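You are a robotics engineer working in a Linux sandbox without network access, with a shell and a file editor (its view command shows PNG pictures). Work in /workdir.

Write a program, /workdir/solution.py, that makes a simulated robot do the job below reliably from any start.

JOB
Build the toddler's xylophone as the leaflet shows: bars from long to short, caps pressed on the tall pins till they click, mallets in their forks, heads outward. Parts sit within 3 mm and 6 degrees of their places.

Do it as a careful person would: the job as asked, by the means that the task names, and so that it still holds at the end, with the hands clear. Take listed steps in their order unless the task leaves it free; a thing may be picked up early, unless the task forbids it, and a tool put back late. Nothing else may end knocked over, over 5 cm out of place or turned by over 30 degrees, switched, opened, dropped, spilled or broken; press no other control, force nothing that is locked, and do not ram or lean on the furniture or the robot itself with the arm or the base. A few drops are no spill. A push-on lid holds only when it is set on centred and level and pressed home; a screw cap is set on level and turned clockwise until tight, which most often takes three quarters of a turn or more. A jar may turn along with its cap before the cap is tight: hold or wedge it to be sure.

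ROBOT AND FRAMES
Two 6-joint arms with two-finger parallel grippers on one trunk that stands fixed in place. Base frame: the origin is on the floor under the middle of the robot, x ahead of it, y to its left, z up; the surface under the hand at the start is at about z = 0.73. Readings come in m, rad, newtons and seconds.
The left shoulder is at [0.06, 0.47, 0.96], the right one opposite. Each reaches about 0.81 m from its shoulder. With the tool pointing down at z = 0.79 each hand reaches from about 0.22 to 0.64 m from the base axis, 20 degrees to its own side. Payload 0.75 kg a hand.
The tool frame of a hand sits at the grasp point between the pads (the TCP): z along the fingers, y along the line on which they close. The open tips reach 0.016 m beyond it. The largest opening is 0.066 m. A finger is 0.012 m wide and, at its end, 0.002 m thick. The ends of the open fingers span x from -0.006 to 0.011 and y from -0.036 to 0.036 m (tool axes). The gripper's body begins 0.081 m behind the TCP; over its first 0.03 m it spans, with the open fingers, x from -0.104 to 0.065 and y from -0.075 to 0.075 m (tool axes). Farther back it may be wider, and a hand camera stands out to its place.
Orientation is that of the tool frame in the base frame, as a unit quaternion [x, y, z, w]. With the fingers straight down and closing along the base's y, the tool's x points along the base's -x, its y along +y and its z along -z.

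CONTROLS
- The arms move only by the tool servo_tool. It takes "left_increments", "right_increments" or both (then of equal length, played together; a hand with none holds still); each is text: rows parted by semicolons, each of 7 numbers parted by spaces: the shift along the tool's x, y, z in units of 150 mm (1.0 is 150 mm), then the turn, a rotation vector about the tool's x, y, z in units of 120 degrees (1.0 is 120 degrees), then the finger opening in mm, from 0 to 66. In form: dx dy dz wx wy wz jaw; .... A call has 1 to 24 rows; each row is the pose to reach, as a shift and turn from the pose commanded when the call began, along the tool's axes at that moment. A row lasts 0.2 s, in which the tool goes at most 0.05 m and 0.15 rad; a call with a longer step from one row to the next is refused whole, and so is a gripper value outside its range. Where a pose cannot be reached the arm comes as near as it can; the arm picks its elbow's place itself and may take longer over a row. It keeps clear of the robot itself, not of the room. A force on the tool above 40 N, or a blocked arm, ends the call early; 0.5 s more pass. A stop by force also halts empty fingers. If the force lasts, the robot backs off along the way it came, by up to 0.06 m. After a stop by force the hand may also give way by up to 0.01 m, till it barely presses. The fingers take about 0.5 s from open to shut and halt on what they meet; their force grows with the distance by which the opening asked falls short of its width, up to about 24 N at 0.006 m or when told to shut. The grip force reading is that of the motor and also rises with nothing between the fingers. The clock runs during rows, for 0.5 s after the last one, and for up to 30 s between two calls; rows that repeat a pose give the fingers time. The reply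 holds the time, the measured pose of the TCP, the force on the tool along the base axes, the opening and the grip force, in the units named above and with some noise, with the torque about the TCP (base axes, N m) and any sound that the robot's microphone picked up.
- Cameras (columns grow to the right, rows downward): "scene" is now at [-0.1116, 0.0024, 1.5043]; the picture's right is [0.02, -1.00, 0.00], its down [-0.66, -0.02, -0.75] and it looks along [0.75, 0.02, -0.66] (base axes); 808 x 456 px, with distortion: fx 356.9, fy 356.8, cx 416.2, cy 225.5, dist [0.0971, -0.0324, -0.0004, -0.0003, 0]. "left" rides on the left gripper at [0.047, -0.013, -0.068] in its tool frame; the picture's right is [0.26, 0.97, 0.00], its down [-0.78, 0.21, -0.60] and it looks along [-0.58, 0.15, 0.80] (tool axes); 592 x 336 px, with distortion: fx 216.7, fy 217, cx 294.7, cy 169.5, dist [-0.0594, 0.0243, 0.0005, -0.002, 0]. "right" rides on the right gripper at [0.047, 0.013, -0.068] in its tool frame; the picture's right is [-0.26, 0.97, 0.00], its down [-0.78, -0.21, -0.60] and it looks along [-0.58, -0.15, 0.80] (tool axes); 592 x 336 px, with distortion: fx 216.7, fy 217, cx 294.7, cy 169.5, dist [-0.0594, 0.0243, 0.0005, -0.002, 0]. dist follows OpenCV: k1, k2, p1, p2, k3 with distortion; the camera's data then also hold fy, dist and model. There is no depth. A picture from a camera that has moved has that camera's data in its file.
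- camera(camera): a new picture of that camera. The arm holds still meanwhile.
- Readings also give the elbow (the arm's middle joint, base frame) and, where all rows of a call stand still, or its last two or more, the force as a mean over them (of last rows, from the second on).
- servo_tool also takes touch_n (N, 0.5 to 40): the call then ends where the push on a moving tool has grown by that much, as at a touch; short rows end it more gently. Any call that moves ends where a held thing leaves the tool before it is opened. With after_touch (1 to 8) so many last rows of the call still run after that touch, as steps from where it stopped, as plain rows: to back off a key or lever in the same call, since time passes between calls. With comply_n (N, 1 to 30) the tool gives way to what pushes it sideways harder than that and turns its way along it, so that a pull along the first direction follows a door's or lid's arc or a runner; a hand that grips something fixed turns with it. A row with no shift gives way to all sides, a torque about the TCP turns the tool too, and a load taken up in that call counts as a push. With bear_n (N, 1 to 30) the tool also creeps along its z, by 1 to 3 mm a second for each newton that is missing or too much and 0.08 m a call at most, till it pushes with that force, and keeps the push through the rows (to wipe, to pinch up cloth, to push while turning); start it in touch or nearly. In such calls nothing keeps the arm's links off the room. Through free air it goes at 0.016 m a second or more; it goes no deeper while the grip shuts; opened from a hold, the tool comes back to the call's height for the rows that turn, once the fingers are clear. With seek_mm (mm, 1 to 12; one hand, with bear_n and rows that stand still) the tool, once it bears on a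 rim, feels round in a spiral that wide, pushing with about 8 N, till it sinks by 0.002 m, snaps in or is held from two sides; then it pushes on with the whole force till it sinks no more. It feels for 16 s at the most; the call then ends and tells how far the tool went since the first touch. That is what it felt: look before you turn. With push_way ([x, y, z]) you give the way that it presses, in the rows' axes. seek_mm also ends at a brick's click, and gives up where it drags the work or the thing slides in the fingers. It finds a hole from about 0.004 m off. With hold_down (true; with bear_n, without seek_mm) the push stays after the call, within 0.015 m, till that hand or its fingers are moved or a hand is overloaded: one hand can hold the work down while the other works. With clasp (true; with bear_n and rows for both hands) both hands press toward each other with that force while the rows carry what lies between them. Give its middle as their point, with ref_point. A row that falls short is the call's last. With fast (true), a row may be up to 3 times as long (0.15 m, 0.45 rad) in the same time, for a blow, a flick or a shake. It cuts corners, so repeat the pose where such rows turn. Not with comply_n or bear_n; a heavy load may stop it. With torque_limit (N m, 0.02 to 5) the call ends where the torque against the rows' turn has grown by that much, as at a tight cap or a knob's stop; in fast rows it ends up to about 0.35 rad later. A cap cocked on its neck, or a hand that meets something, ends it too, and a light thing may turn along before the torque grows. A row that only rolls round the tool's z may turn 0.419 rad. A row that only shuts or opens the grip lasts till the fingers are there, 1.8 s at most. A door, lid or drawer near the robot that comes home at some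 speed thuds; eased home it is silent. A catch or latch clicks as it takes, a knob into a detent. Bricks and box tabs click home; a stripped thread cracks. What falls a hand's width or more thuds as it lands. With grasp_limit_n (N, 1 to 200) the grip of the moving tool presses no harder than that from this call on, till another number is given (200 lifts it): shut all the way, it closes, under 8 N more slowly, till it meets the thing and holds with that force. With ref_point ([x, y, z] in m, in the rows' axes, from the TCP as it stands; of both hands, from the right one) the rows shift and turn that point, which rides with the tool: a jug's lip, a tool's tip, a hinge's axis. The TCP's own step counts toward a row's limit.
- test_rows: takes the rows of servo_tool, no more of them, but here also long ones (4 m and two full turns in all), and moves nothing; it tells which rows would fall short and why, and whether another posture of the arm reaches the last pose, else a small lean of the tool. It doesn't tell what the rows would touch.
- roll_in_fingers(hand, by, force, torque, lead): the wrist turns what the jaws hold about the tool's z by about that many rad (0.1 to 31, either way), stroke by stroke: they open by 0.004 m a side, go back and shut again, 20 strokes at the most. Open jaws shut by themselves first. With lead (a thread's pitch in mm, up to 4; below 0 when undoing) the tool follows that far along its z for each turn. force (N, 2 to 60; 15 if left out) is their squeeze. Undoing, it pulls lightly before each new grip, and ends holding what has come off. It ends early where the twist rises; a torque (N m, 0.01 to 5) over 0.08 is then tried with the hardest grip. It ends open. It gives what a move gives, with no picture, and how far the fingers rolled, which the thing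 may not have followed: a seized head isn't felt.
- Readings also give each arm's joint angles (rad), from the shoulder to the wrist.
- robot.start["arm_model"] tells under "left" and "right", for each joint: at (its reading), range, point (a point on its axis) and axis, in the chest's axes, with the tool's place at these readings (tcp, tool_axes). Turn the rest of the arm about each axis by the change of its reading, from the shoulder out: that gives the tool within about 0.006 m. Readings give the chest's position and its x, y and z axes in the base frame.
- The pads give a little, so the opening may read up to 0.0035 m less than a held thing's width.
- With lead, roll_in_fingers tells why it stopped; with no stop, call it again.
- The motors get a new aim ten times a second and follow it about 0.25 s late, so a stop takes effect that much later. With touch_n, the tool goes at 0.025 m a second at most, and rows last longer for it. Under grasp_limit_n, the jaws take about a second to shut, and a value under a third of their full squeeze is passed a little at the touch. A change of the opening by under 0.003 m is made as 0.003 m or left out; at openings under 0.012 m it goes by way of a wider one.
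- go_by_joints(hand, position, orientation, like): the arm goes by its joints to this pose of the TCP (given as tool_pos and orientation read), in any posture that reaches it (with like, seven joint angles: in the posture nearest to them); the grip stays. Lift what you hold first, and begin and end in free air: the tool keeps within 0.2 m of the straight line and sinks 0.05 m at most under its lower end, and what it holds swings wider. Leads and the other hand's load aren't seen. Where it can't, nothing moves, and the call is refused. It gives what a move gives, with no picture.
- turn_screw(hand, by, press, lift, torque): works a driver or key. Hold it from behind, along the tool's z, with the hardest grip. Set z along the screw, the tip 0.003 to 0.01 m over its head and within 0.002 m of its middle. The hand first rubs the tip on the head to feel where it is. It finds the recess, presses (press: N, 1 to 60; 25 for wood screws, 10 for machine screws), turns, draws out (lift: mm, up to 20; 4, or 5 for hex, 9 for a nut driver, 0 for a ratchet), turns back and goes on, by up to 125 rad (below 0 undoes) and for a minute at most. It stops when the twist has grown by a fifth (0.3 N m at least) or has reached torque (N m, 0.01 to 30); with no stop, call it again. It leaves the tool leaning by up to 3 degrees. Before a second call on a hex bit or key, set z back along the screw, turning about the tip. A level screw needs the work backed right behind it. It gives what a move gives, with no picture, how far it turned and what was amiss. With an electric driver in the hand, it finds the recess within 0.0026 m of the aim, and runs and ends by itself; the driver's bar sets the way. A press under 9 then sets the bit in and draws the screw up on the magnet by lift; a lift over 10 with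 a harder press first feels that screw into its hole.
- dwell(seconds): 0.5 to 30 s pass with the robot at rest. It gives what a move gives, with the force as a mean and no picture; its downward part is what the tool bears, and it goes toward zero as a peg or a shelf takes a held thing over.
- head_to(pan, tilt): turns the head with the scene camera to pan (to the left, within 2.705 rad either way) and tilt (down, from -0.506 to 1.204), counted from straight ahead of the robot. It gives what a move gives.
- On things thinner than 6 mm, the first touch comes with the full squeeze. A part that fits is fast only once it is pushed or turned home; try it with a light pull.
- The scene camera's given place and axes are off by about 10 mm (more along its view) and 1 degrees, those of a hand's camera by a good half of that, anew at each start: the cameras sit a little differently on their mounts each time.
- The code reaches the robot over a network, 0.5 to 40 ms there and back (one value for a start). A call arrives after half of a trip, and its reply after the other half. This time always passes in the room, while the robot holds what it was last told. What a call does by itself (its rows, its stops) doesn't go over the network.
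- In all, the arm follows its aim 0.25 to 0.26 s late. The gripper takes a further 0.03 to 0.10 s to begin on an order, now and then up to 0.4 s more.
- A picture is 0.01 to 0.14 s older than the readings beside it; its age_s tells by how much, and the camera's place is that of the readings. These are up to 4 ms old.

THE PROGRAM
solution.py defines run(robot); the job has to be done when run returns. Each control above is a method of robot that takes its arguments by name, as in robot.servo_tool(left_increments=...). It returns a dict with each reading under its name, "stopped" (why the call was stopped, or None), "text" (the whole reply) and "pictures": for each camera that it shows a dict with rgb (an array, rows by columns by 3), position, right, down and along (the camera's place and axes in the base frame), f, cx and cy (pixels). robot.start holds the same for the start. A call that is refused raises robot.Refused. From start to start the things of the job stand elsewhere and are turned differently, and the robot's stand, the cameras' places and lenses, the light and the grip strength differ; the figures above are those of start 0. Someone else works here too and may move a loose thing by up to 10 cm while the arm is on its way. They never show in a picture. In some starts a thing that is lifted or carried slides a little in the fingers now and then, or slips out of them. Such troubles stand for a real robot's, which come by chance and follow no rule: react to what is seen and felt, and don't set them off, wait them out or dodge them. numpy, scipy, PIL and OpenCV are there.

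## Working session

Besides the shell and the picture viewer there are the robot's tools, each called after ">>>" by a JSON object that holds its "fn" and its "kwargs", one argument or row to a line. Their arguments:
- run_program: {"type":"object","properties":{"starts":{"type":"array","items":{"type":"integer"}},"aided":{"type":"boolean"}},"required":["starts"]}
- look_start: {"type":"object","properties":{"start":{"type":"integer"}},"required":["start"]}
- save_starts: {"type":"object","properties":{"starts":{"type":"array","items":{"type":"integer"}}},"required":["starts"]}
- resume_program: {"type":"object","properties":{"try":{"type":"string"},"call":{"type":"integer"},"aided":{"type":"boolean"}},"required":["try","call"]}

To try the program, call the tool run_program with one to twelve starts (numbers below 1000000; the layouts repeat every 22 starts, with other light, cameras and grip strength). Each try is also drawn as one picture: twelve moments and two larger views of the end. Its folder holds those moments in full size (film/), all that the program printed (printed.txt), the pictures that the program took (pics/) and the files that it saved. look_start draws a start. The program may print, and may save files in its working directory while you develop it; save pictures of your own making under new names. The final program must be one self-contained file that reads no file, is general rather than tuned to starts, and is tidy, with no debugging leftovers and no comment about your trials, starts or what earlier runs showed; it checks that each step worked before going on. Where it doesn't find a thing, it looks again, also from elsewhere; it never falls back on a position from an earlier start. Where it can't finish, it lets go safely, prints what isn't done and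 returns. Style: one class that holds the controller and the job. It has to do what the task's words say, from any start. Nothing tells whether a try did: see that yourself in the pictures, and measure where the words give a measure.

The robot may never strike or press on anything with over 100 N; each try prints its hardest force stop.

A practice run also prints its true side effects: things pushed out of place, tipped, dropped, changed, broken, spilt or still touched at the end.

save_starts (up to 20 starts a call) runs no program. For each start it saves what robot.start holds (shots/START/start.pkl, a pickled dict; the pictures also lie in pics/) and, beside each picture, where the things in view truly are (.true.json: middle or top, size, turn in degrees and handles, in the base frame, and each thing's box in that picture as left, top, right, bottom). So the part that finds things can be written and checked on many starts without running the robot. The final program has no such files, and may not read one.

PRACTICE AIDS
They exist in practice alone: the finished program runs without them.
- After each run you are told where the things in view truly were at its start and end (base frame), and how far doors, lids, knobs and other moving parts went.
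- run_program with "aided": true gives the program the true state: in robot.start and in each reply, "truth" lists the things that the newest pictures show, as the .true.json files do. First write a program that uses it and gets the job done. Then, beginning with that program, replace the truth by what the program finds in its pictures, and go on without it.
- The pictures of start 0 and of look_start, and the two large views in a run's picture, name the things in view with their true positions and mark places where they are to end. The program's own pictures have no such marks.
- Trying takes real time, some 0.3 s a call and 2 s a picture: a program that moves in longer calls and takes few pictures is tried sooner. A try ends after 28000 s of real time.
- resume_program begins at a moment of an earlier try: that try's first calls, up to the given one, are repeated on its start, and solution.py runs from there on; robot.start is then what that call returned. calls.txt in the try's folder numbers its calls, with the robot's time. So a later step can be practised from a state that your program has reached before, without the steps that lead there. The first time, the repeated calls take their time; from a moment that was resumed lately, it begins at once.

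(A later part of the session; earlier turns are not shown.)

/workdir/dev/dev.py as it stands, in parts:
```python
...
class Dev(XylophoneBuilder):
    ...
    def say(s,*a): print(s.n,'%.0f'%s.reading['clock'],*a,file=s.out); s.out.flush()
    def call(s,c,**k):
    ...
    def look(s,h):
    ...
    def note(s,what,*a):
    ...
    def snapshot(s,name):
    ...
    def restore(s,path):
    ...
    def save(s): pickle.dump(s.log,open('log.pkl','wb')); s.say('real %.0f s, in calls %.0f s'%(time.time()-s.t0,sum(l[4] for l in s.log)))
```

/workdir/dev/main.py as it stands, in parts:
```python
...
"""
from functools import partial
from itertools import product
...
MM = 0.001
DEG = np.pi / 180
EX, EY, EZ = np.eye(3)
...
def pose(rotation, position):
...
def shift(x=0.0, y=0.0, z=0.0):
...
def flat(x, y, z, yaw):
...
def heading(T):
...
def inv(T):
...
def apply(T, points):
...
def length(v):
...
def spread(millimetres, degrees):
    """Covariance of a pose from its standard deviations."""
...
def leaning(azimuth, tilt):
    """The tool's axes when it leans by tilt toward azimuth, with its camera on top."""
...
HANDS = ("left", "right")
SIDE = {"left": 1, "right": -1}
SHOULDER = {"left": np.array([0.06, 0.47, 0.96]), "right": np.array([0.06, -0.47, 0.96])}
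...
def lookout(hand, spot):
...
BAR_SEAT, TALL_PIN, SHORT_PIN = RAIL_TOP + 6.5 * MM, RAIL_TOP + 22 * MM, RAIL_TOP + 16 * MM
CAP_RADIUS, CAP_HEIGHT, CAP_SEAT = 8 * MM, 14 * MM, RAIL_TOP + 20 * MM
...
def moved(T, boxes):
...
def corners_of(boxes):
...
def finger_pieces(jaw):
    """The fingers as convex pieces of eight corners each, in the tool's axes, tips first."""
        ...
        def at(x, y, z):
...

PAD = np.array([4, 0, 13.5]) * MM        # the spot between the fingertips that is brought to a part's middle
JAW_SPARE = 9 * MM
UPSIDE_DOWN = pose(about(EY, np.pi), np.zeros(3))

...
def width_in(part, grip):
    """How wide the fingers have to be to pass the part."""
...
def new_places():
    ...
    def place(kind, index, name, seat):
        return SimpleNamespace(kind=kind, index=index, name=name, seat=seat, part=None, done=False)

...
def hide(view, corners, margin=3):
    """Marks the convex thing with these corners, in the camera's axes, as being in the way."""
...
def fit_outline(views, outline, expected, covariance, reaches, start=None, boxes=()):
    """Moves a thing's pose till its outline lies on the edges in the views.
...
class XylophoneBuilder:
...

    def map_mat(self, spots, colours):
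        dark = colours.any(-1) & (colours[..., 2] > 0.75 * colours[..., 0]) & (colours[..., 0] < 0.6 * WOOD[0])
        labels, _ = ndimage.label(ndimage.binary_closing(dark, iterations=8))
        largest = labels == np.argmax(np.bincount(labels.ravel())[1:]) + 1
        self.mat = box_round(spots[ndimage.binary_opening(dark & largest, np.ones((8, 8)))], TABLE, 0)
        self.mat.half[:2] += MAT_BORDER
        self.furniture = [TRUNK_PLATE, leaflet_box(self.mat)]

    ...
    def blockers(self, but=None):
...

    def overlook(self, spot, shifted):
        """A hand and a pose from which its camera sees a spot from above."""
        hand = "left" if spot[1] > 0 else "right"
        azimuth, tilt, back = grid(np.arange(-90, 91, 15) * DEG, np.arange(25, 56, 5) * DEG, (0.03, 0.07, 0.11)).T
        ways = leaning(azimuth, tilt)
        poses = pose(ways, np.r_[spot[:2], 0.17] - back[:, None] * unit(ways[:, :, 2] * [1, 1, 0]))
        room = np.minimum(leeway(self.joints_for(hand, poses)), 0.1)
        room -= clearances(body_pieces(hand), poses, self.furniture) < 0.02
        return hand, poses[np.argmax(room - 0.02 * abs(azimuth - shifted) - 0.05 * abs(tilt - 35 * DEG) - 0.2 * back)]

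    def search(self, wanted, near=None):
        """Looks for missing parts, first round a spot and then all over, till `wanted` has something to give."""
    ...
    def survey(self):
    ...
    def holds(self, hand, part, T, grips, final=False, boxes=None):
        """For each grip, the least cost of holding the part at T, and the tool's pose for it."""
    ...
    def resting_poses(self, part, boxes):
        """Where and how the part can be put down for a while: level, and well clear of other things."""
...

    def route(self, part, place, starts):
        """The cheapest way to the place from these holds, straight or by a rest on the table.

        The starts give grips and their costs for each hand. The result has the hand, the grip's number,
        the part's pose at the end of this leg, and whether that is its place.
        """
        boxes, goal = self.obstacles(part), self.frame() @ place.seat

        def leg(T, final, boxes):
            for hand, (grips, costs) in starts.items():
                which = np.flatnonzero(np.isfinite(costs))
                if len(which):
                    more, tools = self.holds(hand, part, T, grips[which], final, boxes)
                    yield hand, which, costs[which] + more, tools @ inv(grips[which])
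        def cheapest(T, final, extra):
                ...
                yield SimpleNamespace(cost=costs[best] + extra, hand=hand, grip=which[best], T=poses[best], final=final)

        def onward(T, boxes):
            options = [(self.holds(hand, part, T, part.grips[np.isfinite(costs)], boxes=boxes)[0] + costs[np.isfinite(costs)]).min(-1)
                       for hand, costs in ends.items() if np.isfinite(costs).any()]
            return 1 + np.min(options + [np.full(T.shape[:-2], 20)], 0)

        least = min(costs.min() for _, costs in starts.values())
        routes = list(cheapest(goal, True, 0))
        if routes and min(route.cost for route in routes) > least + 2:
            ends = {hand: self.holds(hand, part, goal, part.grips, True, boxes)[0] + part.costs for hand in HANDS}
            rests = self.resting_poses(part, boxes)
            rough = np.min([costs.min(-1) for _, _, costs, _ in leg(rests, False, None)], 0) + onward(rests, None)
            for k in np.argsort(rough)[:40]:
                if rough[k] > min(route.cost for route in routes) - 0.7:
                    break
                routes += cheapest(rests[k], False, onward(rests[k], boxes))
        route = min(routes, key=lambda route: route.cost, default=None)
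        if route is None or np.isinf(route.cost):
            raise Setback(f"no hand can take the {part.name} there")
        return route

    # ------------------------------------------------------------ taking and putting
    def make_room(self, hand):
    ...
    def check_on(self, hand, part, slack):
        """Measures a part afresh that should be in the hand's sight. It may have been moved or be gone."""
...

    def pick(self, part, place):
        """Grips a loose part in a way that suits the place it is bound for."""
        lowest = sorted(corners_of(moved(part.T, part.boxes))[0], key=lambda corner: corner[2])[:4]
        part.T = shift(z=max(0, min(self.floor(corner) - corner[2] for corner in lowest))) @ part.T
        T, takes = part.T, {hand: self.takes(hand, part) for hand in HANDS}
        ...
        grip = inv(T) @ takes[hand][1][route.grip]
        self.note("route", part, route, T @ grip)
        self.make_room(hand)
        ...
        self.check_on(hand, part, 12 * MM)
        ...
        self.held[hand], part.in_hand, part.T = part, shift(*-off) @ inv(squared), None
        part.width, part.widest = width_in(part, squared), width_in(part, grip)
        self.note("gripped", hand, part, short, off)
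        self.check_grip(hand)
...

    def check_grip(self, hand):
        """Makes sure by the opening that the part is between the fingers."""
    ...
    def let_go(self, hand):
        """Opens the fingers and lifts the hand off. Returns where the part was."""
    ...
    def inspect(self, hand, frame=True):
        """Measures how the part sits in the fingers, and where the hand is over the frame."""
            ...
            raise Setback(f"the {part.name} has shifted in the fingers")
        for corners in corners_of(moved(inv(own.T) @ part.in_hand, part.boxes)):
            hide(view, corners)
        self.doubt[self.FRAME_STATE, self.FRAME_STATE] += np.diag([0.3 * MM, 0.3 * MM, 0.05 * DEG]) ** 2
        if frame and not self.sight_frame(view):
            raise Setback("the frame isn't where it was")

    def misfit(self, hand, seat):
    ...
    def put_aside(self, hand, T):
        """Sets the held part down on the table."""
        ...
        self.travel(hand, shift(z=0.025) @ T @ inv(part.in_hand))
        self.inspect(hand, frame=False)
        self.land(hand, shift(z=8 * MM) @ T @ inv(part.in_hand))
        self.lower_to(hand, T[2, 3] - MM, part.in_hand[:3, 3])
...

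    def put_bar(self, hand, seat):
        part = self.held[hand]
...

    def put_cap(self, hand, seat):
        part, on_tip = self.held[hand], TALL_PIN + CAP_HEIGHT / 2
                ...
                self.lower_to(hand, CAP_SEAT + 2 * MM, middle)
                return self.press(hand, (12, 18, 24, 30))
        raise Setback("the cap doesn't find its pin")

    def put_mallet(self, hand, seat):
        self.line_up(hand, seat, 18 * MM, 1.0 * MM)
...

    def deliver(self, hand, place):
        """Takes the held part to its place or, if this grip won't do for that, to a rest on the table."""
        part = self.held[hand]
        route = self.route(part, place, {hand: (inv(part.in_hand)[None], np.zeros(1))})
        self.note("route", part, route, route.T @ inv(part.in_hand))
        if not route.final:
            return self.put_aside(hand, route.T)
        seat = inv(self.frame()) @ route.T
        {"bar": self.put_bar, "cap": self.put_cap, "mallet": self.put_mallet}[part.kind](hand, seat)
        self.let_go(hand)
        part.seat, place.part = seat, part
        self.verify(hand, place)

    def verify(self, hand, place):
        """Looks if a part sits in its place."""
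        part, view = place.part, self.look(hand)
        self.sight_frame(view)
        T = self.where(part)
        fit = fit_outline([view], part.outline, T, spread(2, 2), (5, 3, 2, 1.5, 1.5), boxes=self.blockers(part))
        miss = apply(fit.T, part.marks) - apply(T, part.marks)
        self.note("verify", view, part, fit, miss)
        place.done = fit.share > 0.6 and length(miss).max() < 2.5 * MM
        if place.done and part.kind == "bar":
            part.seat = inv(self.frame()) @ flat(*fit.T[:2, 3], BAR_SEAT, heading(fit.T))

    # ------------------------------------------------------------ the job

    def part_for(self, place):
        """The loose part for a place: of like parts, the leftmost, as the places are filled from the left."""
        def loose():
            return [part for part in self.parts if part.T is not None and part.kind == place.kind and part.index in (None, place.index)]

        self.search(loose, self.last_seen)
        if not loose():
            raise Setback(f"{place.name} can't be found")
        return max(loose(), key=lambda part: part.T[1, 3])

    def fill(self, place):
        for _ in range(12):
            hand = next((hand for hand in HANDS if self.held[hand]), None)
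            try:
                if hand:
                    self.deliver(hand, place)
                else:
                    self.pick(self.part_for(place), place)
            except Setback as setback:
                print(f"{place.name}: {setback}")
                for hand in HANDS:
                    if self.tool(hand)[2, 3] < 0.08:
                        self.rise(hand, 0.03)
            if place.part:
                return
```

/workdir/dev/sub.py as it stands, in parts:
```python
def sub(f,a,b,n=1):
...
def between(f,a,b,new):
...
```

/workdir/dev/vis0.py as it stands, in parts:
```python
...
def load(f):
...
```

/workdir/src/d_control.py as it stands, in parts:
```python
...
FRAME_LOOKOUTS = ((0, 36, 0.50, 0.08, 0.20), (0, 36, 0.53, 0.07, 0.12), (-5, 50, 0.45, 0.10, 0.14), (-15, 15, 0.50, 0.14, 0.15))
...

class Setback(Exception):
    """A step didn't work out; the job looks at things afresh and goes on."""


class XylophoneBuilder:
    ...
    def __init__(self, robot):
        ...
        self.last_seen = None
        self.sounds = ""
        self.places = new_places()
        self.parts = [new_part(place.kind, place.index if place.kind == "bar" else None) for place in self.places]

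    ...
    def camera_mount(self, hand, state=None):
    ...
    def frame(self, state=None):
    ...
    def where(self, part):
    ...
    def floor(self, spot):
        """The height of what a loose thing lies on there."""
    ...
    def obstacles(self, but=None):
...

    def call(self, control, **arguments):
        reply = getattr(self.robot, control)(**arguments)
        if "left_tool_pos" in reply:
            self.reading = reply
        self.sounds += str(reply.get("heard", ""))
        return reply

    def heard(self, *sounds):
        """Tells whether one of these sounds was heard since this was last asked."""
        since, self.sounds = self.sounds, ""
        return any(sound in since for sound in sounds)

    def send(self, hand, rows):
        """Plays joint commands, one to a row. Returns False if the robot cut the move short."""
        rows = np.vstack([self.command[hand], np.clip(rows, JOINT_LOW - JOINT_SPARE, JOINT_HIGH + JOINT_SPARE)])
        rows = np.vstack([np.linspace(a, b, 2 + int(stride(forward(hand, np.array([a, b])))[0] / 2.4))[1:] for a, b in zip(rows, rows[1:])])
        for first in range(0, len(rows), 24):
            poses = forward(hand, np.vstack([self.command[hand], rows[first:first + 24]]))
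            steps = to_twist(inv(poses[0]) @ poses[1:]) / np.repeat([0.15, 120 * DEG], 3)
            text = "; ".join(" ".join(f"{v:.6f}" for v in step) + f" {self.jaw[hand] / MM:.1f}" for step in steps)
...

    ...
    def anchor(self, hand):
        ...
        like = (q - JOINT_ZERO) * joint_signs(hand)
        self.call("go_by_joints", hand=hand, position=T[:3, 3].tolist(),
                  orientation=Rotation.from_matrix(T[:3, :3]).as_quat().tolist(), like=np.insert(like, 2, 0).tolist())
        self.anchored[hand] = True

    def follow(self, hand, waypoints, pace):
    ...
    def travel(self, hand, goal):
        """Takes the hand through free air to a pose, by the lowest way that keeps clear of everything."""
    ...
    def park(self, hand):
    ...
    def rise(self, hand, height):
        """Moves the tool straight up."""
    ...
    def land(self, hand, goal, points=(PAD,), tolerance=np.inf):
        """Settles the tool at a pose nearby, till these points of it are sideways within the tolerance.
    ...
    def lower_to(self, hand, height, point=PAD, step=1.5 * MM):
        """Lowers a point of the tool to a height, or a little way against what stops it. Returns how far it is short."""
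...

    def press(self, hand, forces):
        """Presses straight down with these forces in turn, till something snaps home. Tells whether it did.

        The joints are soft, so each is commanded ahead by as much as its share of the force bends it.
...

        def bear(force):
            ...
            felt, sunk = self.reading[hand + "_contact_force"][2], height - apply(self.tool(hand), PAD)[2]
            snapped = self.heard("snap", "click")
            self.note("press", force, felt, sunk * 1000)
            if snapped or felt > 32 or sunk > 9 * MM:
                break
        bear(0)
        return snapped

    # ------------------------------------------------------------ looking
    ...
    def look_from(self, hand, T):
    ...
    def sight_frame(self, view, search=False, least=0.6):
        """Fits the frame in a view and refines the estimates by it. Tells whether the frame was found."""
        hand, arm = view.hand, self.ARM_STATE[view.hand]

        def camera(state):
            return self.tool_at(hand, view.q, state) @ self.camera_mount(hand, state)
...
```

```bash
cd /workdir && cat dev/dev.py dev/x8.py dev/x5.py dev/mk.sh dev/sub.py dev/t16.py dev/off.py dev/t22.py; ls dev runs
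```

```text
import pickle, time, os, traceback
np.set_printoptions(linewidth=200,suppress=True,precision=1)
def show(T): x=to_twist(T); return np.r_[x[:3]*1000,np.degrees(x[3:])]
def pose_text(T):
    z=T[:3,2]; return '%s az %.0f tilt %.0f xz %.2f'%(T[:3,3]*1000,np.degrees(np.arctan2(z[1],z[0])),np.degrees(np.arccos(-z[2])),T[2,0])
def draw(v,outs,k=2,boxes=()):
    im=cv2.resize(np.uint8(np.clip(v.image[:,:,::-1],0,255)),None,fx=k,fy=k,interpolation=cv2.INTER_CUBIC)
    c,_=cv2.findContours(cv2.resize(v.free,None,fx=k,fy=k,interpolation=0),cv2.RETR_LIST,cv2.CHAIN_APPROX_NONE); cv2.drawContours(im,c,-1,(255,0,255),1)
    for o,T in outs:
        r,p,n=traced(v,o,T,boxes)
        for u in p[in_sight(v,p)]: cv2.circle(im,tuple(np.int32(np.round(((u+.5)*k-.5)*16))),16,(0,255,0),-1,cv2.LINE_AA,4)
    return im
class Dev(XylophoneBuilder):
    def __init__(s,r):
        s.log=[]; s.out=open('o.txt','w'); s.n=0; s.t0=time.time(); os.makedirs('d',exist_ok=True); super().__init__(r)
    def say(s,*a): print(s.n,'%.0f'%s.reading['clock'],*a,file=s.out); s.out.flush()
    def call(s,c,**k):
        t=time.time(); r=super().call(c,**k); s.n+=1
        s.log.append((c,k,{a:b for a,b in r.items() if a!='pictures'},{h:s.command[h].copy() for h in HANDS},time.time()-t))
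        if r.get('stopped'): s.say('STOPPED',c,r['stopped'])
        for key in r:
            if not(key.startswith(('left','right','chest','head')) or key in('stopped','text','clock','pictures','taken','truth')): s.say('KEY',key,r[key])
        return r
    def look(s,h):
        v=super().look(h); v.n=s.n; v.truth=getattr(s,'truth',None); return v
    def pic(s,tag,v,outs,boxes=()):
        cv2.imwrite('d/%03d_%s.jpg'%(v.n,tag),draw(v,outs,2,boxes))
    def note(s,what,*a):
        if what=='frame':
            v,f=a; s.say('  frame',v.n,'%.2f %d'%(f.share,f.count),s.state[30:]*[1e3,1e3,57.3],'corr',(apply(s.correction[v.hand],v.T[:3,3]-.1*EZ)-v.T[:3,3]+.1*EZ)*1000,'sd',np.sqrt(np.diag(f.covariance))[:3]*1000)
            if s.parts[0].seat is not None or any(s.held.values()): s.pic('frame',v,[(partial(frame_outline,[p.part for p in s.places if p.done]),s.frame())],s.blockers())
        elif what=='found': p,f=a; s.say('found',p.name,show(f.T),'%.2f %d'%(f.share,f.count))
        elif what=='route': p,r,T=a; s.say('route',p.name,r.hand,'final' if r.final else 'rest '+str(show(r.T)),'cost %.2f'%r.cost,pose_text(T),'lee %.2f'%leeway(s.joints_for(r.hand,T)))
        elif what=='check':
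            v,p,f,b=a; s.say('  check',p.name,f and '%s d %s %.2f %d'%(show(f.T),(f.T-b)[:3,3]*1000,f.share,f.count)); s.pic('check',v,[(p.outline,f.T if f else b)])
        elif what=='gripped': h,p,short,off=a; s.say('  gripped w %.1f short %.1f'%(s.reading[h+'_grip_width']*1000,short*1000),off*1000)
        elif what=='held': v,p,f=a; s.say('  held d',(f.T-p.in_hand)[:3,3]*1000,np.degrees(Rotation.from_matrix(f.T[:3,:3]@p.in_hand[:3,:3].T).as_rotvec()),'%.2f %d'%(f.share,f.count)); s.pic('held',v,[(p.outline,f.T)])
        elif what=='lined': s.say('  lined',(a[0]*1000).ravel(),'%.1f'%np.degrees(a[1]))
        elif what=='verify': v,p,f,m=a; s.say('  verify',p.name,(m*1000).ravel(),'%.2f %d'%(f.share,f.count)); s.pic('verify',v,[(p.outline,f.T)])
        else: s.say(what,*a)
    def snapshot(s,name):
        d={k:v for k,v in vars(s).items() if k not in('robot','out','log','reading','t0')}; o=[p.outline for p in s.parts]
        for p in s.parts: p.outline=None
        pickle.dump(d,open('%s_%d.pkl'%(name,s.n),'wb'))
        for p,f in zip(s.parts,o): p.outline=f
    def restore(s,path):
        d=pickle.load(open(path,'rb')); fresh=s.parts; vars(s).update(d)
        for p,f in zip(s.parts,fresh):
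            for k,v in vars(f).items():
                if k in('tumbles','outline','grips','costs','symmetries','rests','marks','boxes') or not hasattr(p,k): setattr(p,k,v)
        for p,f in zip(s.places,new_places()):
            for k,v in vars(f).items():
                if k=='seat' or not hasattr(p,k): setattr(p,k,v)
    def save(s): pickle.dump(s.log,open('log.pkl','wb')); s.say('real %.0f s, in calls %.0f s'%(time.time()-s.t0,sum(l[4] for l in s.log)))
def run(robot):
    s=Dev(robot)
    try:
        s.restore('/workdir/runs/014_start0/cap_362.pkl')
        for place in s.places[8:]:
            if place.name=='the left mallet': s.snapshot('caps')
            s.fill(place); s.say('DONE' if place.done else 'FAILED',place.name)
            if not place.done: break
        for h in HANDS: s.park(h)
    finally: s.save()
def run(robot):
    s=Dev(robot)
    try:
        s.survey(); s.snapshot('survey')
        for place in s.places[:8]:
            s.fill(place); s.say('DONE' if place.done else 'FAILED',place.name)
            if not place.done: return
        s.snapshot('bars')
        place=s.places[8]; s.put_cap=lambda hand,seat:(XylophoneBuilder.put_cap(s,hand,seat),1/0)
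        try: s.fill(place)
        except ZeroDivisionError: del s.put_cap; s.snapshot('cap')
    finally: s.save()
#!/bin/bash
# builds solution.py from src/, with optional dev tails
cd /workdir; cat src/*.py > dev/main.py; cat dev/main.py "$@" > solution.py; python3 -m py_compile solution.py && wc -l solution.py
def sub(f,a,b,n=1):
    f={'A':'src/a_geometry.py','B':'src/b_models.py','C':'src/c_vision.py','D':'src/d_control.py','E':'src/e_survey.py','F':'src/f_plan.py','G':'src/g_job.py','H':'src/h_run.py'}.get(f,f)
    f='/workdir/'+f; s=open(f).read(); assert s.count(a)>=1,(f,a); assert n==0 or s.count(a)==1,('many',f,a); open(f,'w').write(s.replace(a,b))
def between(f,a,b,new):
    f={'A':'src/a_geometry.py','B':'src/b_models.py','C':'src/c_vision.py','D':'src/d_control.py','E':'src/e_survey.py','F':'src/f_plan.py','G':'src/g_job.py','H':'src/h_run.py'}.get(f,f)
    f='/workdir/'+f; s=open(f).read(); i=s.index(a); j=s.index(b,i+1) if b else len(s); open(f,'w').write(s[:i]+new+s[j:])
exec(open('/workdir/dev/off.py').read())
VERB=0
def setup(S):
    st=pickle.load(open('shots/%d/start.pkl'%S,'rb')); s=XylophoneBuilder(SimpleNamespace(start=st))
    th=json.load(open('shots/%d/pics/000_scene.true.json'%S))['things']; caps=s.parts[8:16]; ms=s.parts[16:]
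    for t in th:
        c=np.array(t['centre'])-[0,0,MAT_HEIGHT]; n=t['name']
        if 'frame' in n: s.state[30:]=[.517,c[1],0]; s.mat=box(shift(.55,c[1],TABLE/2),[.170,.46,-TABLE/2]); s.furniture=[TRUNK_PLATE,leaflet_box(s.mat),box(shift(.5,c[1]+.62,0.01),[.09,.09,.02]),box(shift(.5,c[1]+.62,0.01),[.07,.07,.06])]
    for t in th:
        c=np.array(t['centre'])-[0,0,MAT_HEIGHT]; n=t['name']
        if 'bar' in n: s.parts[BAR_NAMES.index(n.split()[0])].T=flat(c[0],c[1],s.floor(c)+BAR_THICKNESS/2,(t['yaw']+90)*DEG)
        if 'bar' in n:
            p=s.parts[BAR_NAMES.index(n.split()[0])]; W=s.ways_to_lie(p,p.T,p.T[:3,3]+[0,0,10]); p.T=min(W,key=lambda T:abs(np.degrees(np.arccos(min(1,T[2,2])))-t['tilt'])/3+abs(T[2,3]-c[2])*1000)
            if VERB and t['tilt']: print('tilt',t['tilt'],np.degrees(np.arccos(p.T[2,2])),c[2]*1000,p.T[2,3]*1000)
        if 'cap' in n: caps.pop().T=shift(c[0],c[1],c[2])@pose(about(EY,0 if t['tilt']<45 else np.pi/2 if t['tilt']<135 else np.pi),[0,0,0])
    for m,g in zip(ms,(1,-1)):
        m.T=s.frame()@flat(.1585,g*HEAD_Y,FORK_SEAT,g*np.pi/2)
        for y in FORK_Y: s.furniture+=moved(s.frame(),fork_boxes(.1585,g*y,0))
    return s
if __name__=='__main__':
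  for S in map(int,sys.argv[1:]):
    s=setup(S); print('START',S); nc=sum(p.T is not None for p in s.parts[8:16]); tt=time.time()
    for place in s.places:
        loose=[p for p in s.parts if p.T is not None and p.kind==place.kind and p.index in(None,place.index)]
        if place.kind=='cap' and place.index in (1,3,6)[:8-nc] or not loose: continue
        part=max(loose,key=lambda p:p.T[1,3]); txt=''; t=time.time()
        for leg in range(4):
            holds={h:s.takes(h,part) for h in HANDS}
            try: r=s.route(part,place,{h:(part.grips,holds[h][0]) for h in HANDS})
            except Setback as e: txt+=str(e); break
            a=holds[r.hand][1][r.grip]; b=r.T@part.grips[r.grip]
            f=lambda T:'(%.0f,%.0f az%.0f t%.0f l%.2f)'%(T[0,3]*1e3,T[1,3]*1e3,np.degrees(np.arctan2(T[1,2],T[0,2])),np.degrees(np.arccos(-T[2,2]))*np.sign(T[2,0]),leeway(s.joints_for(r.hand,T)))
            txt+=' %s %.1f %s%s>%s'%(r.hand[0],r.cost,f(a),'sk%.0f u%.0f'%(np.degrees(np.arcsin((inv(part.T)@a)[0,1])),1000*apply(part.grips[r.grip],PAD)[0]) if part.kind=='bar' else '',f(b))
            if r.final: part.T=None; part.seat=inv(s.frame())@r.T; break
            part.T=r.T
        print('  ',part.name[:6],'%.1fs'%(time.time()-t),txt)
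exec(open('/workdir/dev/main.py').read())
exec(open('/workdir/dev/dev.py').read())
import sys,glob,json
sys.path.insert(0,'/workdir/dev'); from sheet import sheet
def replay(run,cls=XylophoneBuilder):
    L=pickle.load(open(run+'/log.pkl','rb')); s=cls(SimpleNamespace(start=L[0][2])); V=[]
    for i,l in enumerate(L):
        if 'left_tool_pos' in l[2]: s.reading=l[2]
        if l[0]=='camera' and l[1]['camera']!='scene':
            s.robot.camera=lambda camera:l[2]; v=s.look(l[1]['camera']); v.n=i+1; V.append(v)
    return s,V
exec(open('/workdir/dev/off.py').read())
L=pickle.load(open('runs/019_start0/log.pkl','rb')); os.chdir('/tmp')
s=Dev(SimpleNamespace(start=L[-1][2])); s.restore('/workdir/runs/014_start0/cap_362.pkl'); s.held['left']=None
for p in s.parts[8:16]: print(p.T is not None and show(p.T))
caps=sorted(s.parts[8:16],key=lambda p:-(p.T[1,3] if p.T is not None else 9))
for p,pl in zip(caps[:6],s.places[8:]): p.T=None; p.in_hand=None; p.seat=pl.seat
p=caps[6]; print(show(p.T))
for h in HANDS:
    c,t=s.takes(h,p); print(h,'take',c.min(),np.isfinite(c).sum())
    c,t=s.holds(h,p,s.frame()@s.places[14].seat,p.grips,True,s.obstacles(p)); print(h,'put',c.min(),np.isfinite(c).sum())
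print([(show(b.T)[:3],b.half*1000) for b in s.furniture])
dev:
a1.py
a2.py
a3.py
a4.py
a5.py
a6.py
a7.py
a8.py
a9.py
ba1.pkl
ba1.py
base0.py
cal.pkl
cal.py
dev.py
e1.py
e2.py
e3.py
fing.pkl
fing.py
fing2.py
grip.pkl
main.py
mk.sh
off.py
plot.py
recs.pkl
sheet.py
sub.py
t1.py
t10.py
t11.py
t12.py
t13.py
t14.py
t15.py
t16.py
t17.py
t18.py
t19.py
t2.py
t20.py
t21.py
t22.py
t3.py
t4.py
t5.py
t6.py
t7.py
t8.py
t9.py
vis0.py
x1.py
x2.py
x3.py
x4.py
x5.py
x6.py
x7.py
x8.py

runs:
003_start18
004_start0
005_start0
006_start11
007_start3
008_start0
008_start11
008_start12
008_start14
008_start15
008_start17
008_start2
008_start20
008_start5
008_start8
009_start0
010_start0
011_start0
012_start0
013_start0
014_start0
014_start13
015_start0
016_start0
017_start0
018_start0
019_start0
```

View /workdir/start0/pics/000_scene.png

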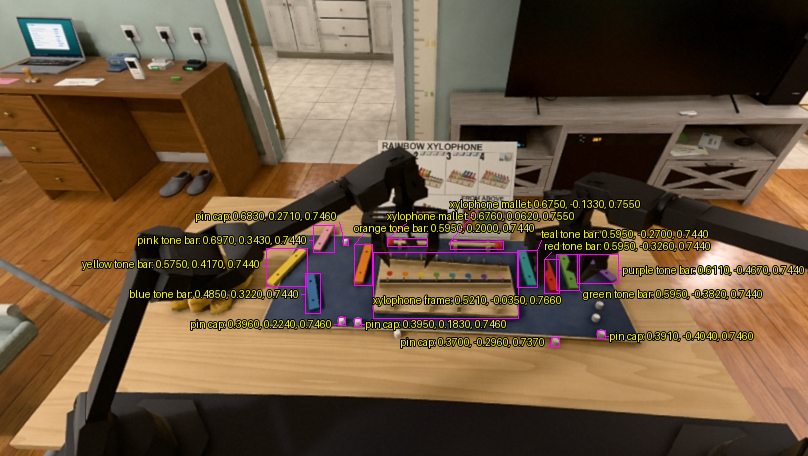

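```bash
cd /workdir && cat runs/019_start0/o.txt | grep -v "frame\|held d" | sed -n 1,140p; python3 - <<'E'
import pickle
L=pickle.load(open('runs/019_start0/log.pkl','rb'))
for l in L:
    if l[2].get('heard'): print(repr(l[2]['heard']), l[2]['text'][-200:].replace('\n',' | ')); 
E
```

```text
362 611 route cap left final cost 0.00 [580.  117.6  64.3] az 0 tilt 30 xz 0.50 lee 0.28
371 627   lined [ 0.5 -1.5 12.5] 1.9
376 637   lined [-0.2  0.3 11. ] 0.2
377 639 entered [ 0.3 -0.   5.7]
379 641 KEY heard snap
379 641 press 12 [ 0.8  0.3 13.1] 2.509756253742605
383 645   verify cap [-0.1  0.2  0.5] 1.00 58
383 645 DONE the red bar's cap
383 645 route cap left final cost 0.12 [393.6 212.3  16.7] az 90 tilt 30 xz 0.50 lee 0.38
385 649   check cap [393.1 223.5   8.   -0.1  -0.    0. ] d [-0.5  1.   1. ] 1.00 58
388 653   check cap [393.2 223.    8.   -0.   -0.    0. ] d [ 0.1 -0.5 -0. ] 1.00 58
390 656   gripped w 15.0 short -0.5 [ 1.6 -0.   1.6]
391 658 route cap left final cost 0.37 [582.2  76.2  62. ] az -15 tilt 30 xz 0.50 lee 0.22
399 673   lined [-0.3  0.2  9.7] 0.2
400 675 entered [ 0.2 -0.4  3.9]
402 677 press 12 [ 2.9 -1.5 12.3] 2.2309662716850367
403 679 press 18 [ 3.1 -2.5 17.3] 2.369570307415629
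404 680 press 24 [ 2.6 -1.2 20.9] 3.2013118589066596
405 681 KEY heard snap
405 681 press 30 [ 3.3 -2.9 28.6] 5.70508191722198
409 685   verify cap [0.1 0.1 0. ] 1.00 47
409 685 DONE the orange bar's cap
409 685 route cap left final cost 0.35 [382.4 176.4  15.8] az 30 tilt 35 xz 0.57 lee 0.52
411 689   check cap [392.8 181.7   8.   -0.    0.   -0. ] d [ 0.9 -0.2  1. ] 1.00 58
417 700   check cap [392.7 181.5   8.   -0.    0.    0. ] d [-0.1 -0.1  0. ] 1.00 58
420 703   gripped w 14.7 short -0.2 [-1.2  0.  -0.7]
421 705 route cap left final cost 0.32 [577.7  35.6  61.6] az -30 tilt 35 xz 0.57 lee 0.20
428 718   lined [ 0.   0.1 10.9] 0.3
429 719 entered [-0.3  0.3  3.2]
431 721 press 12 [ 1.1  0.1 13.1] 1.9254390478331274
432 723 KEY heard snap
432 723 press 18 [ 5.9 -3.4 15.9] 2.393693143240144
436 726   verify cap [ 0.   0.2 -0.2] 1.00 58
436 726 DONE the yellow bar's cap
436 726 route cap left rest [ 280.    0.   -2.   -0.    0. -150.] cost 2.96 [360.6  84.   11.5] az -0 tilt 25 xz 0.42 lee 0.39
438 730   check cap [368.6  80.6  -1.   -0.    0.   -3. ] d [-1.4 -3.4  1. ] 1.00 58
444 741   check cap [368.5  80.3  -1.   -0.    0.1  -6. ] d [-0.1 -0.2  0. ] 1.00 58
446 744   gripped w 15.0 short -2.1 [-2.1 -0.   1.3]
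447 746 route cap left rest [ 280.    0.   -2.   -0.    0. -150.] cost 1.54 [289.2   5.3   9.5] az -150 tilt 25 xz 0.42 lee 0.29
456 761 route cap right final cost 0.53 [284.4 -12.7   6.8] az 105 tilt 35 xz 0.57 lee 0.27
459 771   check cap [ 282.5   -3.9   -1.    -0.    -0.  -147. ] d [ 0.9 -1.9  1. ] 0.96 43
462 775   check cap [ 282.9   -4.    -1.    -0.1   -0.  -150. ] d [ 0.4 -0.1  0. ] 0.95 55
464 779   gripped w 15.2 short -1.6 [-1.6  0.   0.9]
465 780 route cap right final cost 1.75 [578.  -21.9  60. ] az 30 tilt 35 xz 0.57 lee 0.16
475 803   lined [-0.7  1.6 10.4] 0.2
482 817   lined [-0.1 -0.1 11.4] 0.2
483 819 entered [-0.3 -0.4  4.5]
485 821 press 12 [ 1.1  1.9 12.4] 0.2584902614008802
486 823 press 18 [ 3.2  2.7 16.5] 0.4284452422522872
487 824 press 24 [ 5.6  6.1 20.5] 2.2068208213789493
488 825 KEY heard snap
488 825 press 30 [-1.9 -1.6 24.8] 2.6804250342879756
489 827 KEY heard pop
492 829   verify cap [-0.1 -0.1  1.8] 1.00 58
492 829 DONE the green bar's cap
492 829 route cap right rest [ 500.  -340.     8.  -110.4   29.6  110.4] cost 3.79 [ 361.2 -297.2   11.3] az -2 tilt 5 xz 0.09 lee 0.22
494 832   check cap [ 369.6 -297.5   -1.     0.     0.    -0. ] d [ 0.2 -0.   0.8] 0.95 55
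495 834 route cap right final cost 1.99 [ 379.8 -297.5   11.7] az 180 tilt 30 xz 0.50 lee 0.46
497 838   check cap [ 369.5 -297.1   -2.     0.     0.1    3. ] d [-0.1  0.4 -1. ] 0.94 49
501 844   check cap [ 369.5 -296.9   -1.     0.     0.1    6. ] d [0.  0.2 1. ] 1.00 58
503 847   gripped w 14.5 short 0.6 [ 0.8  0.  -0.3]
504 849 route cap right final cost 0.05 [582.  -68.1  66.2] az 60 tilt 30 xz 0.50 lee 0.21
513 867   lined [ 0.   2.2 11.9] 0.4
515 870   lined [-0.2  0.  12.5] 0.4
516 872 entered [ 0.3 -0.4  3.3]
518 874 press 12 [ 2.2  0.8 13.2] 1.8108175107782176
519 876 KEY heard snap
519 876 press 18 [ 0.6  1.7 18.4] 2.6714453763290527
523 880   verify cap [0.1 0.  0.2] 1.00 58
523 880 DONE the teal bar's cap
523 880 route cap right final cost 0.06 [ 441.5 -415.2   17.5] az 135 tilt 25 xz 0.42 lee 0.52
525 884   check cap [ 435.7 -408.7    8.     0.1    0.1   -0. ] d [ 0.7 -0.1  1. ] 1.00 58
530 892   check cap [ 435.7 -408.4    8.     0.1    0.1    0. ] d [ 0.   0.2 -0. ] 1.00 58
532 895   gripped w 15.0 short -1.5 [-0.6 -0.   1.6]
533 897 route cap right final cost 0.97 [ 575.9 -105.8   61.8] az 15 tilt 25 xz 0.42 lee 0.28
541 914   lined [-0.  -0.4 11.1] 0.4
542 916 entered [ 0.2 -0.4  4.2]
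544 918 press 12 [-1.3  0.8 12.6] 2.0289664981090123
545 920 KEY heard snap
545 920 press 18 [ 5.4  5.3 16.4] 3.104334747258117
549 924   verify cap [ 0.1 -0.3  0.7] 1.00 58
549 924 DONE the blue bar's cap
549 924 FAILED the purple bar's cap
550 929 real 451 s, in calls 437 s
'snap' about the tool's z of: [0.698, -5.236] | chest position: [-0.0001, -0.0001, 0.96] | chest axes: [[1.0, 0.0, 0.0002], [0.0, 1.0, 0.0001], [-0.0002, -0.0001, 1.0]] | head pan, tilt: [0.024, 0.723] | heard: snap
'snap' ow a turn about the tool's z of: [0.524, -5.585] | chest position: [-0.0004, -0.0, 0.96] | chest axes: [[1.0, 0.0, 0.0006], [0.0, 1.0, 0.0], [-0.0006, 0.0, 1.0]] | head pan, tilt: [0.024, 0.723] | heard: snap
'snap' urn about the tool's z of: [0.175, -5.76] | chest position: [-0.0, -0.0001, 0.96] | chest axes: [[1.0, 0.0, 0.0001], [0.0, 1.0, 0.0001], [-0.0001, -0.0001, 1.0]] | head pan, tilt: [0.024, 0.723] | heard: snap
'snap' n about the tool's z of: [5.76, -0.349] | chest position: [-0.0003, 0.0001, 0.96] | chest axes: [[1.0, 0.0, 0.0004], [0.0, 1.0, -0.0001], [-0.0004, 0.0001, 1.0]] | head pan, tilt: [0.024, 0.723] | heard: snap
'pop' turn about the tool's z of: [5.76, -0.349] | chest position: [-0.0, -0.0001, 0.96] | chest axes: [[1.0, 0.0, 0.0001], [0.0, 1.0, 0.0001], [-0.0001, -0.0001, 1.0]] | head pan, tilt: [0.024, 0.723] | heard: pop
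'snap'  about the tool's z of: [0.524, -5.585] | chest position: [-0.0002, 0.0001, 0.96] | chest axes: [[1.0, 0.0, 0.0003], [0.0, 1.0, -0.0001], [-0.0003, 0.0001, 1.0]] | head pan, tilt: [0.024, 0.723] | heard: snap
'snap'  about the tool's z of: [5.585, -0.349] | chest position: [-0.0001, 0.0001, 0.96] | chest axes: [[1.0, 0.0, 0.0002], [0.0, 1.0, -0.0001], [-0.0002, 0.0001, 1.0]] | head pan, tilt: [0.024, 0.723] | heard: snap
```

```bash
cd /workdir && python3 - <<'E'
import sys; sys.path.insert(0,'dev')
from sub import *
sub('B','seat=seat, part=None, done=False)','seat=seat, part=None, clicked=False, done=False)')
sub('B','''PAD = np.array([4, 0, 13.5]) * MM        # the spot between the fingertips that is brought to a part's middle
''','''PAD = np.array([4, 0, 13.5]) * MM        # the spot between the fingertips that is brought to a part's middle
TIP = np.array([0, 0, 16]) * MM          # the spot with which the shut fingers press
''')
sub('D','''        self.sounds = ""
        self.places''','''        self.places''')
between('D','    def call(self, control','    def send(self','''    def call(self, control, **arguments):
        try:
            reply = getattr(self.robot, control)(**arguments)
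        except self.robot.Refused as refusal:
            raise Setback(f"{control} was refused: {refusal}") from None
        if "left_tool_pos" in reply:
            self.reading = reply
        self.listen(str(reply.get("heard", "")))
        return reply

    def listen(self, sounds):
        """A cap snaps as it goes home, and pops if it comes off again. It is the one that a hand is at."""
        if "snap" in sounds or "pop" in sounds:
            tips = apply(inv(self.frame()), [apply(self.tool(hand), PAD) for hand in HANDS])
            gaps = [length(tips - place.seat[:3, 3]).min() if place.kind == "cap" else np.inf for place in self.places]
            if min(gaps) < 0.05:
                self.places[np.argmin(gaps)].clicked = sounds.rfind("snap") > sounds.rfind("pop")

''')
sub('D','''        self.call("go_by_joints", hand=hand, position=T[:3, 3].tolist(),
                  orientation=Rotation.from_matrix(T[:3, :3]).as_quat().tolist(), like=np.insert(like, 2, 0).tolist())
        self.anchored[hand] = True
''','''        with suppress(Setback):
            self.call("go_by_joints", hand=hand, position=T[:3, 3].tolist(),
                      orientation=Rotation.from_matrix(T[:3, :3]).as_quat().tolist(), like=np.insert(like, 2, 0).tolist())
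            self.anchored[hand] = True
''')
sub('A','from functools import partial','from contextlib import suppress\nfrom functools import partial')
sub('D','''    def press(self, hand, forces):
        """Presses straight down with these forces in turn, till something snaps home. Tells whether it did.
''','''    def press(self, hand, place, forces):
        """Presses straight down with these forces in turn, till the cap of the place clicks.
''')
sub('D','''            snapped = self.heard("snap", "click")
            self.note("press", force, felt, sunk * 1000)
            if snapped or felt > 32 or sunk > 9 * MM:
                break
        bear(0)
        return snapped
''','''            self.note("press", force, self.reading[hand + "_contact_force"], sunk * 1000)
            if place.clicked or felt > 33 or sunk > 9 * MM:
                break
        bear(0)
''')
sub('D','''        hand, arm = view.hand, self.ARM_STATE[view.hand]

        def camera(state):''','''        hand, arm, held = view.hand, self.ARM_STATE[view.hand], self.held[view.hand]
        for corners in corners_of(moved(inv(self.camera_mount(hand)) @ held.in_hand, held.boxes)) if held else ():
            hide(view, corners)

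        def camera(state):''')
sub('G','''        for corners in corners_of(moved(inv(own.T) @ part.in_hand, part.boxes)):
            hide(view, corners)
''','')
sub('G','''        if frame and not self.sight_frame(view):
            raise''','''        if frame and not self.sight_frame(view):
            self.find_frame(hand)
            raise''')
sub('E','''    def map_mat(self''','''    def find_frame(self, hand):
        """Looks for the frame from above, and from elsewhere if need be. Returns the view that shows it."""
        self.make_room(hand)
        for spot in FRAME_LOOKOUTS[:1] + ((0, 20, 0.42, 0.05, 0.22), (-20, 40, 0.55, 0.2, 0.22)):
            view = self.look_from(hand, lookout(hand, spot))
            if self.sight_frame(view, search=True, least=0.65):
                return view
        raise Setback("the frame can't be found")

    def map_mat(self''')
sub('F','def route(self, part, place, starts):','def route(self, part, place, starts, reluctance=0):')
sub('F','''        The starts give grips and their costs for each hand. The result has the hand, the grip's number,
        the part's pose at the end of this leg, and whether that is its place.
''','''        The starts give grips and their costs for each hand; the reluctance adds to the cost of going straight.
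        The result has the hand, the grip's number, the part's pose at the end of this leg, and whether
        that is its place. It is None if there is no way.
''')
sub('F','routes = list(cheapest(goal, True, 0))','routes = list(cheapest(goal, True, reluctance))')
sub('F','''        route = min(routes, key=lambda route: route.cost, default=None)
        if route is None or np.isinf(route.cost):
            raise Setback(f"no hand can take the {part.name} there")
        return route
''','''        return min((route for route in routes if np.isfinite(route.cost)), key=lambda route: route.cost, default=None)

    def any_rest(self, hand):
        """A pose in which the held part meets a free spot of the table, however it sits in the fingers."""
        part = self.held[hand]
        spots = np.unique(self.resting_poses(part, self.obstacles())[:, :2, 3].round(2), axis=0)
        if not len(spots):
            raise Setback("there is no free spot on the table")
        spot = spots[length(spots - [0.32, SIDE[hand] * 0.25]).argmin()]
        tools = pose(leaning(np.arctan2(*(spot - SHOULDER[hand][:2])[::-1]), np.arange(0, 46, 5) * DEG), np.zeros(3))
        heights = np.ptp(apply(tools @ part.in_hand, corners_of(part.boxes).reshape(-1, 3))[..., 2], axis=1)
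        tool = tools[heights.argmin()]
        pieces = np.concatenate([corners_of(moved(part.in_hand, part.boxes)), finger_pieces(part.width)])
        return shift(*spot - (tool @ part.in_hand)[:2, 3], self.floor(spot) - apply(tool, pieces)[..., 2].min()) @ tool @ part.in_hand
''')
between('G','    def pick(self, part, place):','        self.note("route", part, route, T @ grip)','''    def study(self, part):
        """Measures a loose part from right above it."""
        hand, T = self.overlook(part.T[:3, 3], np.random.uniform(-0.8, 0.8), 0.1)
        self.make_room(hand)
        self.jaw[hand] = 66 * MM
        self.travel(hand, T)
        self.check_on(hand, part, 15 * MM)

    def way_from(self, part, place):
        """The route of a loose part, with the grip in which it is taken."""
        lowest = sorted(corners_of(moved(part.T, part.boxes))[0], key=lambda corner: corner[2])[:4]
        part.T = shift(z=max(0, min(self.floor(corner) - corner[2] for corner in lowest))) @ part.T
        takes = {hand: self.takes(hand, part) for hand in HANDS}
        route = self.route(part, place, {hand: (part.grips, takes[hand][0]) for hand in HANDS})
        return route, route and inv(part.T) @ takes[route.hand][1][route.grip]

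    def pick(self, part, place):
        """Grips a loose part in a way that suits the place it is bound for."""
        route, grip = self.way_from(part, place)
        if not route or route.cost > 8:
            self.study(part)
            route, grip = self.way_from(part, place)
        if not route:
            raise Setback(f"no hand can take the {part.name} there")
        T, hand, squared = part.T, route.hand, part.grips[route.grip]
''')
sub('G','''        part.width, part.widest = width_in(part, squared), width_in(part, grip)
''','''        part.width, part.widest, part.failures = width_in(part, squared), width_in(part, grip), 0
''')
sub('E','def overlook(self, spot, shifted):','def overlook(self, spot, shifted, height=0.17):')
sub('E','np.r_[spot[:2], 0.17] - back','np.r_[spot[:2], height] - back')
sub('G','''        self.inspect(hand, frame=False)
        self.land''','''        if part.failures < PATIENCE:
            self.inspect(hand, frame=False)
        self.land''')
sub('G','''    def put_bar(self, hand, seat):''','''    def put_bar(self, hand, place, seat):''')
sub('G','''    def put_cap(self, hand, seat):''','''    def put_cap(self, hand, place, seat):''')
sub('G','return self.press(hand, (12, 18, 24, 30))','return self.press(hand, place, (12, 18, 24, 30))')
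sub('G','''    def put_mallet(self, hand, seat):''','''    def put_mallet(self, hand, place, seat):''')
between('G','    def deliver(self, hand, place):',None,'''    def deliver(self, hand, place):
        """Takes the held part to its place or, if this grip won't do for that, to a rest on the table."""
        part = self.held[hand]
        route = self.route(part, place, {hand: (inv(part.in_hand)[None], np.zeros(1))}, 50 * (part.failures >= PATIENCE))
        if route:
            self.note("route", part, route, route.T @ inv(part.in_hand))
        if not route or (route.final and part.failures > PATIENCE):
            return self.put_aside(hand, self.any_rest(hand))
        if not route.final:
            return self.put_aside(hand, route.T)
        seat = inv(self.frame()) @ route.T
        {"bar": self.put_bar, "cap": self.put_cap, "mallet": self.put_mallet}[part.kind](hand, place, seat)
        part.seat, place.part = seat, part
        self.let_go(hand)
        view = self.look(hand)
        self.sight_frame(view)
        self.verify(view, place)

    def press_home(self, place):
        """Presses a cap that sits on its pin with the shut fingertips."""
        part, best = place.part, {}
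        for hand in HANDS:
            costs, tools = self.holds(hand, part, self.where(part), part.grips, True, self.obstacles(part))
            best[hand] = costs.min(), tools[costs.argmin()][:3, :3]
        hand = min(HANDS, key=lambda hand: best[hand][0])

        def over(height):
            return pose(best[hand][1], self.where(part)[:3, 3] + (CAP_HEIGHT / 2 + height) * EZ) @ shift(*-TIP)

        self.make_room(hand)
        self.jaw[hand] = 0
        self.travel(hand, over(0.025))
        for tolerance in (np.inf, 0.8 * MM):
            if not self.sight_frame(self.look(hand)):
                self.find_frame(hand)
                raise Setback("the frame isn't where it was")
            self.land(hand, over(8 * MM), (TIP,), tolerance)
        self.lower_to(hand, apply(over(MM), TIP)[2], TIP)
        self.press(hand, place, (18, 26, 32, 37))
        self.rise(hand, 0.035)

    def verify(self, view, place):
        """Looks if a part sits in its place. Returns its pose as the view shows it, or None."""
        part = place.part
        T = self.frame() @ place.seat
        fit = fit_outline([view], part.outline, self.where(part), spread(2, 2), (5, 3, 2, 1.5, 1.5), boxes=self.blockers(part))
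        miss = length(apply(fit.T, part.marks)[:, None] - apply(T, part.marks)).min(1)
        self.note("verify", view, part, fit, apply(fit.T, part.marks) - apply(self.where(part), part.marks))
        seated = fit.share > 0.6 and miss.max() < 2.5 * MM
        place.done = place.clicked if part.kind == "cap" else seated
        if seated and part.kind == "bar":
            part.seat = inv(self.frame()) @ flat(*fit.T[:2, 3], BAR_SEAT, heading(fit.T))
        return fit.T if fit.share > 0.6 else None
''')
sub('D','''

class Setback(Exception):''','''PATIENCE = 3        # setbacks with a part in the hand before it is put down and taken anew


class Setback(Exception):''')
open('src/h_run.py','w').write('''
    # ------------------------------------------------------------ the job

    def part_for(self, place):
        """The loose part for a place: of like parts, the leftmost, as the places are filled from the left."""
        def loose():
            return [part for part in self.parts if part.T is not None and part.kind == place.kind and part.index in (None, place.index)]

        self.search(loose, self.last_seen)
        if not loose():
            raise Setback(f"{place.name} can't be found")
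        return max(loose(), key=lambda part: part.T[1, 3])

    def mend(self, place):
        """Takes a second look at a part that doesn't seem to be home, and presses it home or counts it as loose."""
        part = place.part
        hand, T = self.overlook(self.where(part)[:3, 3], np.random.uniform(-0.8, 0.8), 0.12)
        self.make_room(hand)
        self.jaw[hand] = 66 * MM
        view = self.look_from(hand, T)
        if not self.sight_frame(view):
            view = self.find_frame(hand)
        seen = self.verify(view, place)
        capped = part.kind == "bar" and any(other.kind == "cap" and other.index == place.index and other.part for other in self.places)
        if place.done or capped:
            return
        if part.kind == "cap" and seen is not None and length((seen - self.where(part))[:2, 3]) < 2.5 * MM:
            return self.press_home(place)
        self.last_seen = self.where(part)[:3, 3]
        part.T, part.seat, place.part = seen, None, None

    def recover(self):
        """Gets the hands off what they may touch, and sees what they still hold."""
        for hand in HANDS:
            with suppress(Setback):
                if self.held[hand]:
                    self.held[hand].failures += 1
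                    self.check_grip(hand)
                if self.tool(hand)[2, 3] < 0.08:
                    self.rise(hand, 0.03)

    def empty_hands(self):
        """Puts down what the hands hold."""
        for hand in HANDS:
            for _ in range(3):
                if self.held[hand]:
                    self.held[hand].failures = PATIENCE
                    try:
                        self.put_aside(hand, self.any_rest(hand))
                    except Setback:
                        self.recover()
            if self.held[hand]:
                with suppress(Setback):
                    self.let_go(hand)

    def fill(self, place):
        """Works at a place step by step, each step from the state that the last one left."""
        for _ in range(20):
            hand = next((hand for hand in HANDS if self.held[hand]), None)
            try:
                if hand:
                    self.deliver(hand, place)
                elif place.part:
                    self.mend(place)
                else:
                    self.pick(self.part_for(place), place)
            except Setback as setback:
                print(f"{place.name}: {setback}")
                self.recover()
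            if place.done:
                return
        self.empty_hands()

    def review(self):
        """Looks the xylophone over, each half with the nearer hand's camera."""
        for hand in HANDS:
            self.jaw[hand] = 66 * MM
            view = self.find_frame(hand)
            for place in self.places:
                if place.done and SIDE[hand] * place.seat[1, 3] > 0:
                    self.verify(view, place)

    def build(self):
        self.survey()
        for kind in ("bar", "cap", "mallet"):
            for _ in range(3):
                for place in self.places:
                    if place.kind == kind and not place.done and (kind != "cap" or self.places[place.index].done):
                        self.fill(place)
                self.review()
                if all(place.done for place in self.places if place.kind == kind):
                    break

    def run(self):
        try:
            self.build()
        except Setback as setback:
            print(f"Giving up: {setback}")
        finally:
            self.empty_hands()
            for hand in HANDS:
                with suppress(Setback):
                    self.park(hand)
        undone = [place.name for place in self.places if not place.done]
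        print("Not done: " + ", ".join(undone) if undone else "The xylophone is built.")


def run(robot):
    XylophoneBuilder(robot).run()
''')
E
cat > dev/x8.py <<'E'
def run(robot):
    s=Dev(robot)
    try:
        s.restore('/workdir/runs/014_start0/cap_362.pkl')
        for place in s.places[8:]:
            if place.name=='the left mallet': s.snapshot('caps')
            s.fill(place); s.say('DONE' if place.done else 'FAILED',place.name)
            if not place.done: break
        s.review(); s.say([p.name for p in s.places if not p.done])
        for h in HANDS: s.park(h)
    finally: s.save()
E
dev/mk.sh dev/dev.py dev/x8.py
```

```text
1849 solution.py
```

>>> {"fn": "resume_program", "kwargs": {
  "try": "014_start0",
  "call": 362
}}

```text
start 0: the program ran to its end; ended at 1450 s after 416 calls; force stops 0; side effects: none; picture: runs/020_start0/film.png
truly, at the start (base frame, m): xylophone frame middle [0.521, -0.035, 0.766], turned -90.0 degrees; red tone bar middle [0.595, -0.326, 0.744], turned -88.0 degrees; orange tone bar middle [0.595, 0.2, 0.744], turned -93.0 degrees; yellow tone bar middle [0.575, 0.417, 0.744], turned 69.0 degrees; green tone bar middle [0.595, -0.382, 0.744], turned -91.0 degrees; teal tone bar middle [0.595, -0.27, 0.744], turned -88.0 degrees; blue tone bar middle [0.485, 0.322, 0.744], turned -69.0 degrees; purple tone bar middle [0.611, -0.467, 0.744], turned 119.0 degrees; pink tone bar middle [0.697, 0.343, 0.744], turned -98.0 degrees; xylophone mallet middle [0.676, 0.062, 0.755], turned 90.0 degrees; xylophone mallet middle [0.675, -0.133, 0.755], turned -90.0 degrees; pin cap middle [0.683, 0.271, 0.746], turned 70.0 degrees; pin cap middle [0.391, -0.404, 0.746], turned -65.0 degrees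; pin cap middle [0.395, 0.183, 0.746], turned 4.0 degrees; pin cap middle [0.37, -0.296, 0.737], turned -21.0 degrees; pin cap middle [0.396, 0.224, 0.746], turned -126.0 degrees
truly, at the end (base frame, m): xylophone frame middle [0.519, -0.035, 0.766], turned -90.0 degrees; red tone bar middle [0.546, 0.119, 0.778], turned -91.0 degrees; orange tone bar middle [0.548, 0.074, 0.778], turned -90.0 degrees; yellow tone bar middle [0.547, 0.031, 0.778], turned -90.0 degrees; green tone bar middle [0.548, -0.013, 0.778], turned -90.0 degrees; teal tone bar middle [0.549, -0.057, 0.778], turned -89.0 degrees; blue tone bar middle [0.549, -0.1, 0.778], turned 91.0 degrees; purple tone bar middle [0.55, -0.145, 0.778], turned 90.0 degrees; pink tone bar middle [0.549, -0.19, 0.778], turned 91.0 degrees; xylophone mallet middle [0.439, 0.061, 0.769], turned 90.0 degrees; xylophone mallet middle [0.252, 0.299, 0.74], turned -32.0 degrees; pin cap middle [0.591, 0.12, 0.792], turned 103.0 degrees; pin cap middle [0.581, -0.145, 0.792], turned -80.0 degrees; pin cap middle [0.587, 0.032, 0.792], turned -58.0 degrees; pin cap middle [0.584, -0.056, 0.792], turned 42.0 degrees; pin cap middle [0.589, 0.076, 0.792], turned 136.0 degrees
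the teal bar's cap: the cap isn't as it was
the left mallet: the mallet has shifted in the fingers
the left mallet: the mallet can't be made out in the fingers
the left mallet: the mallet has shifted in the fingers
the left mallet: the mallet isn't as it was
the left mallet: the mallet isn't as it was
the left mallet: the fingers don't get down round the mallet
```

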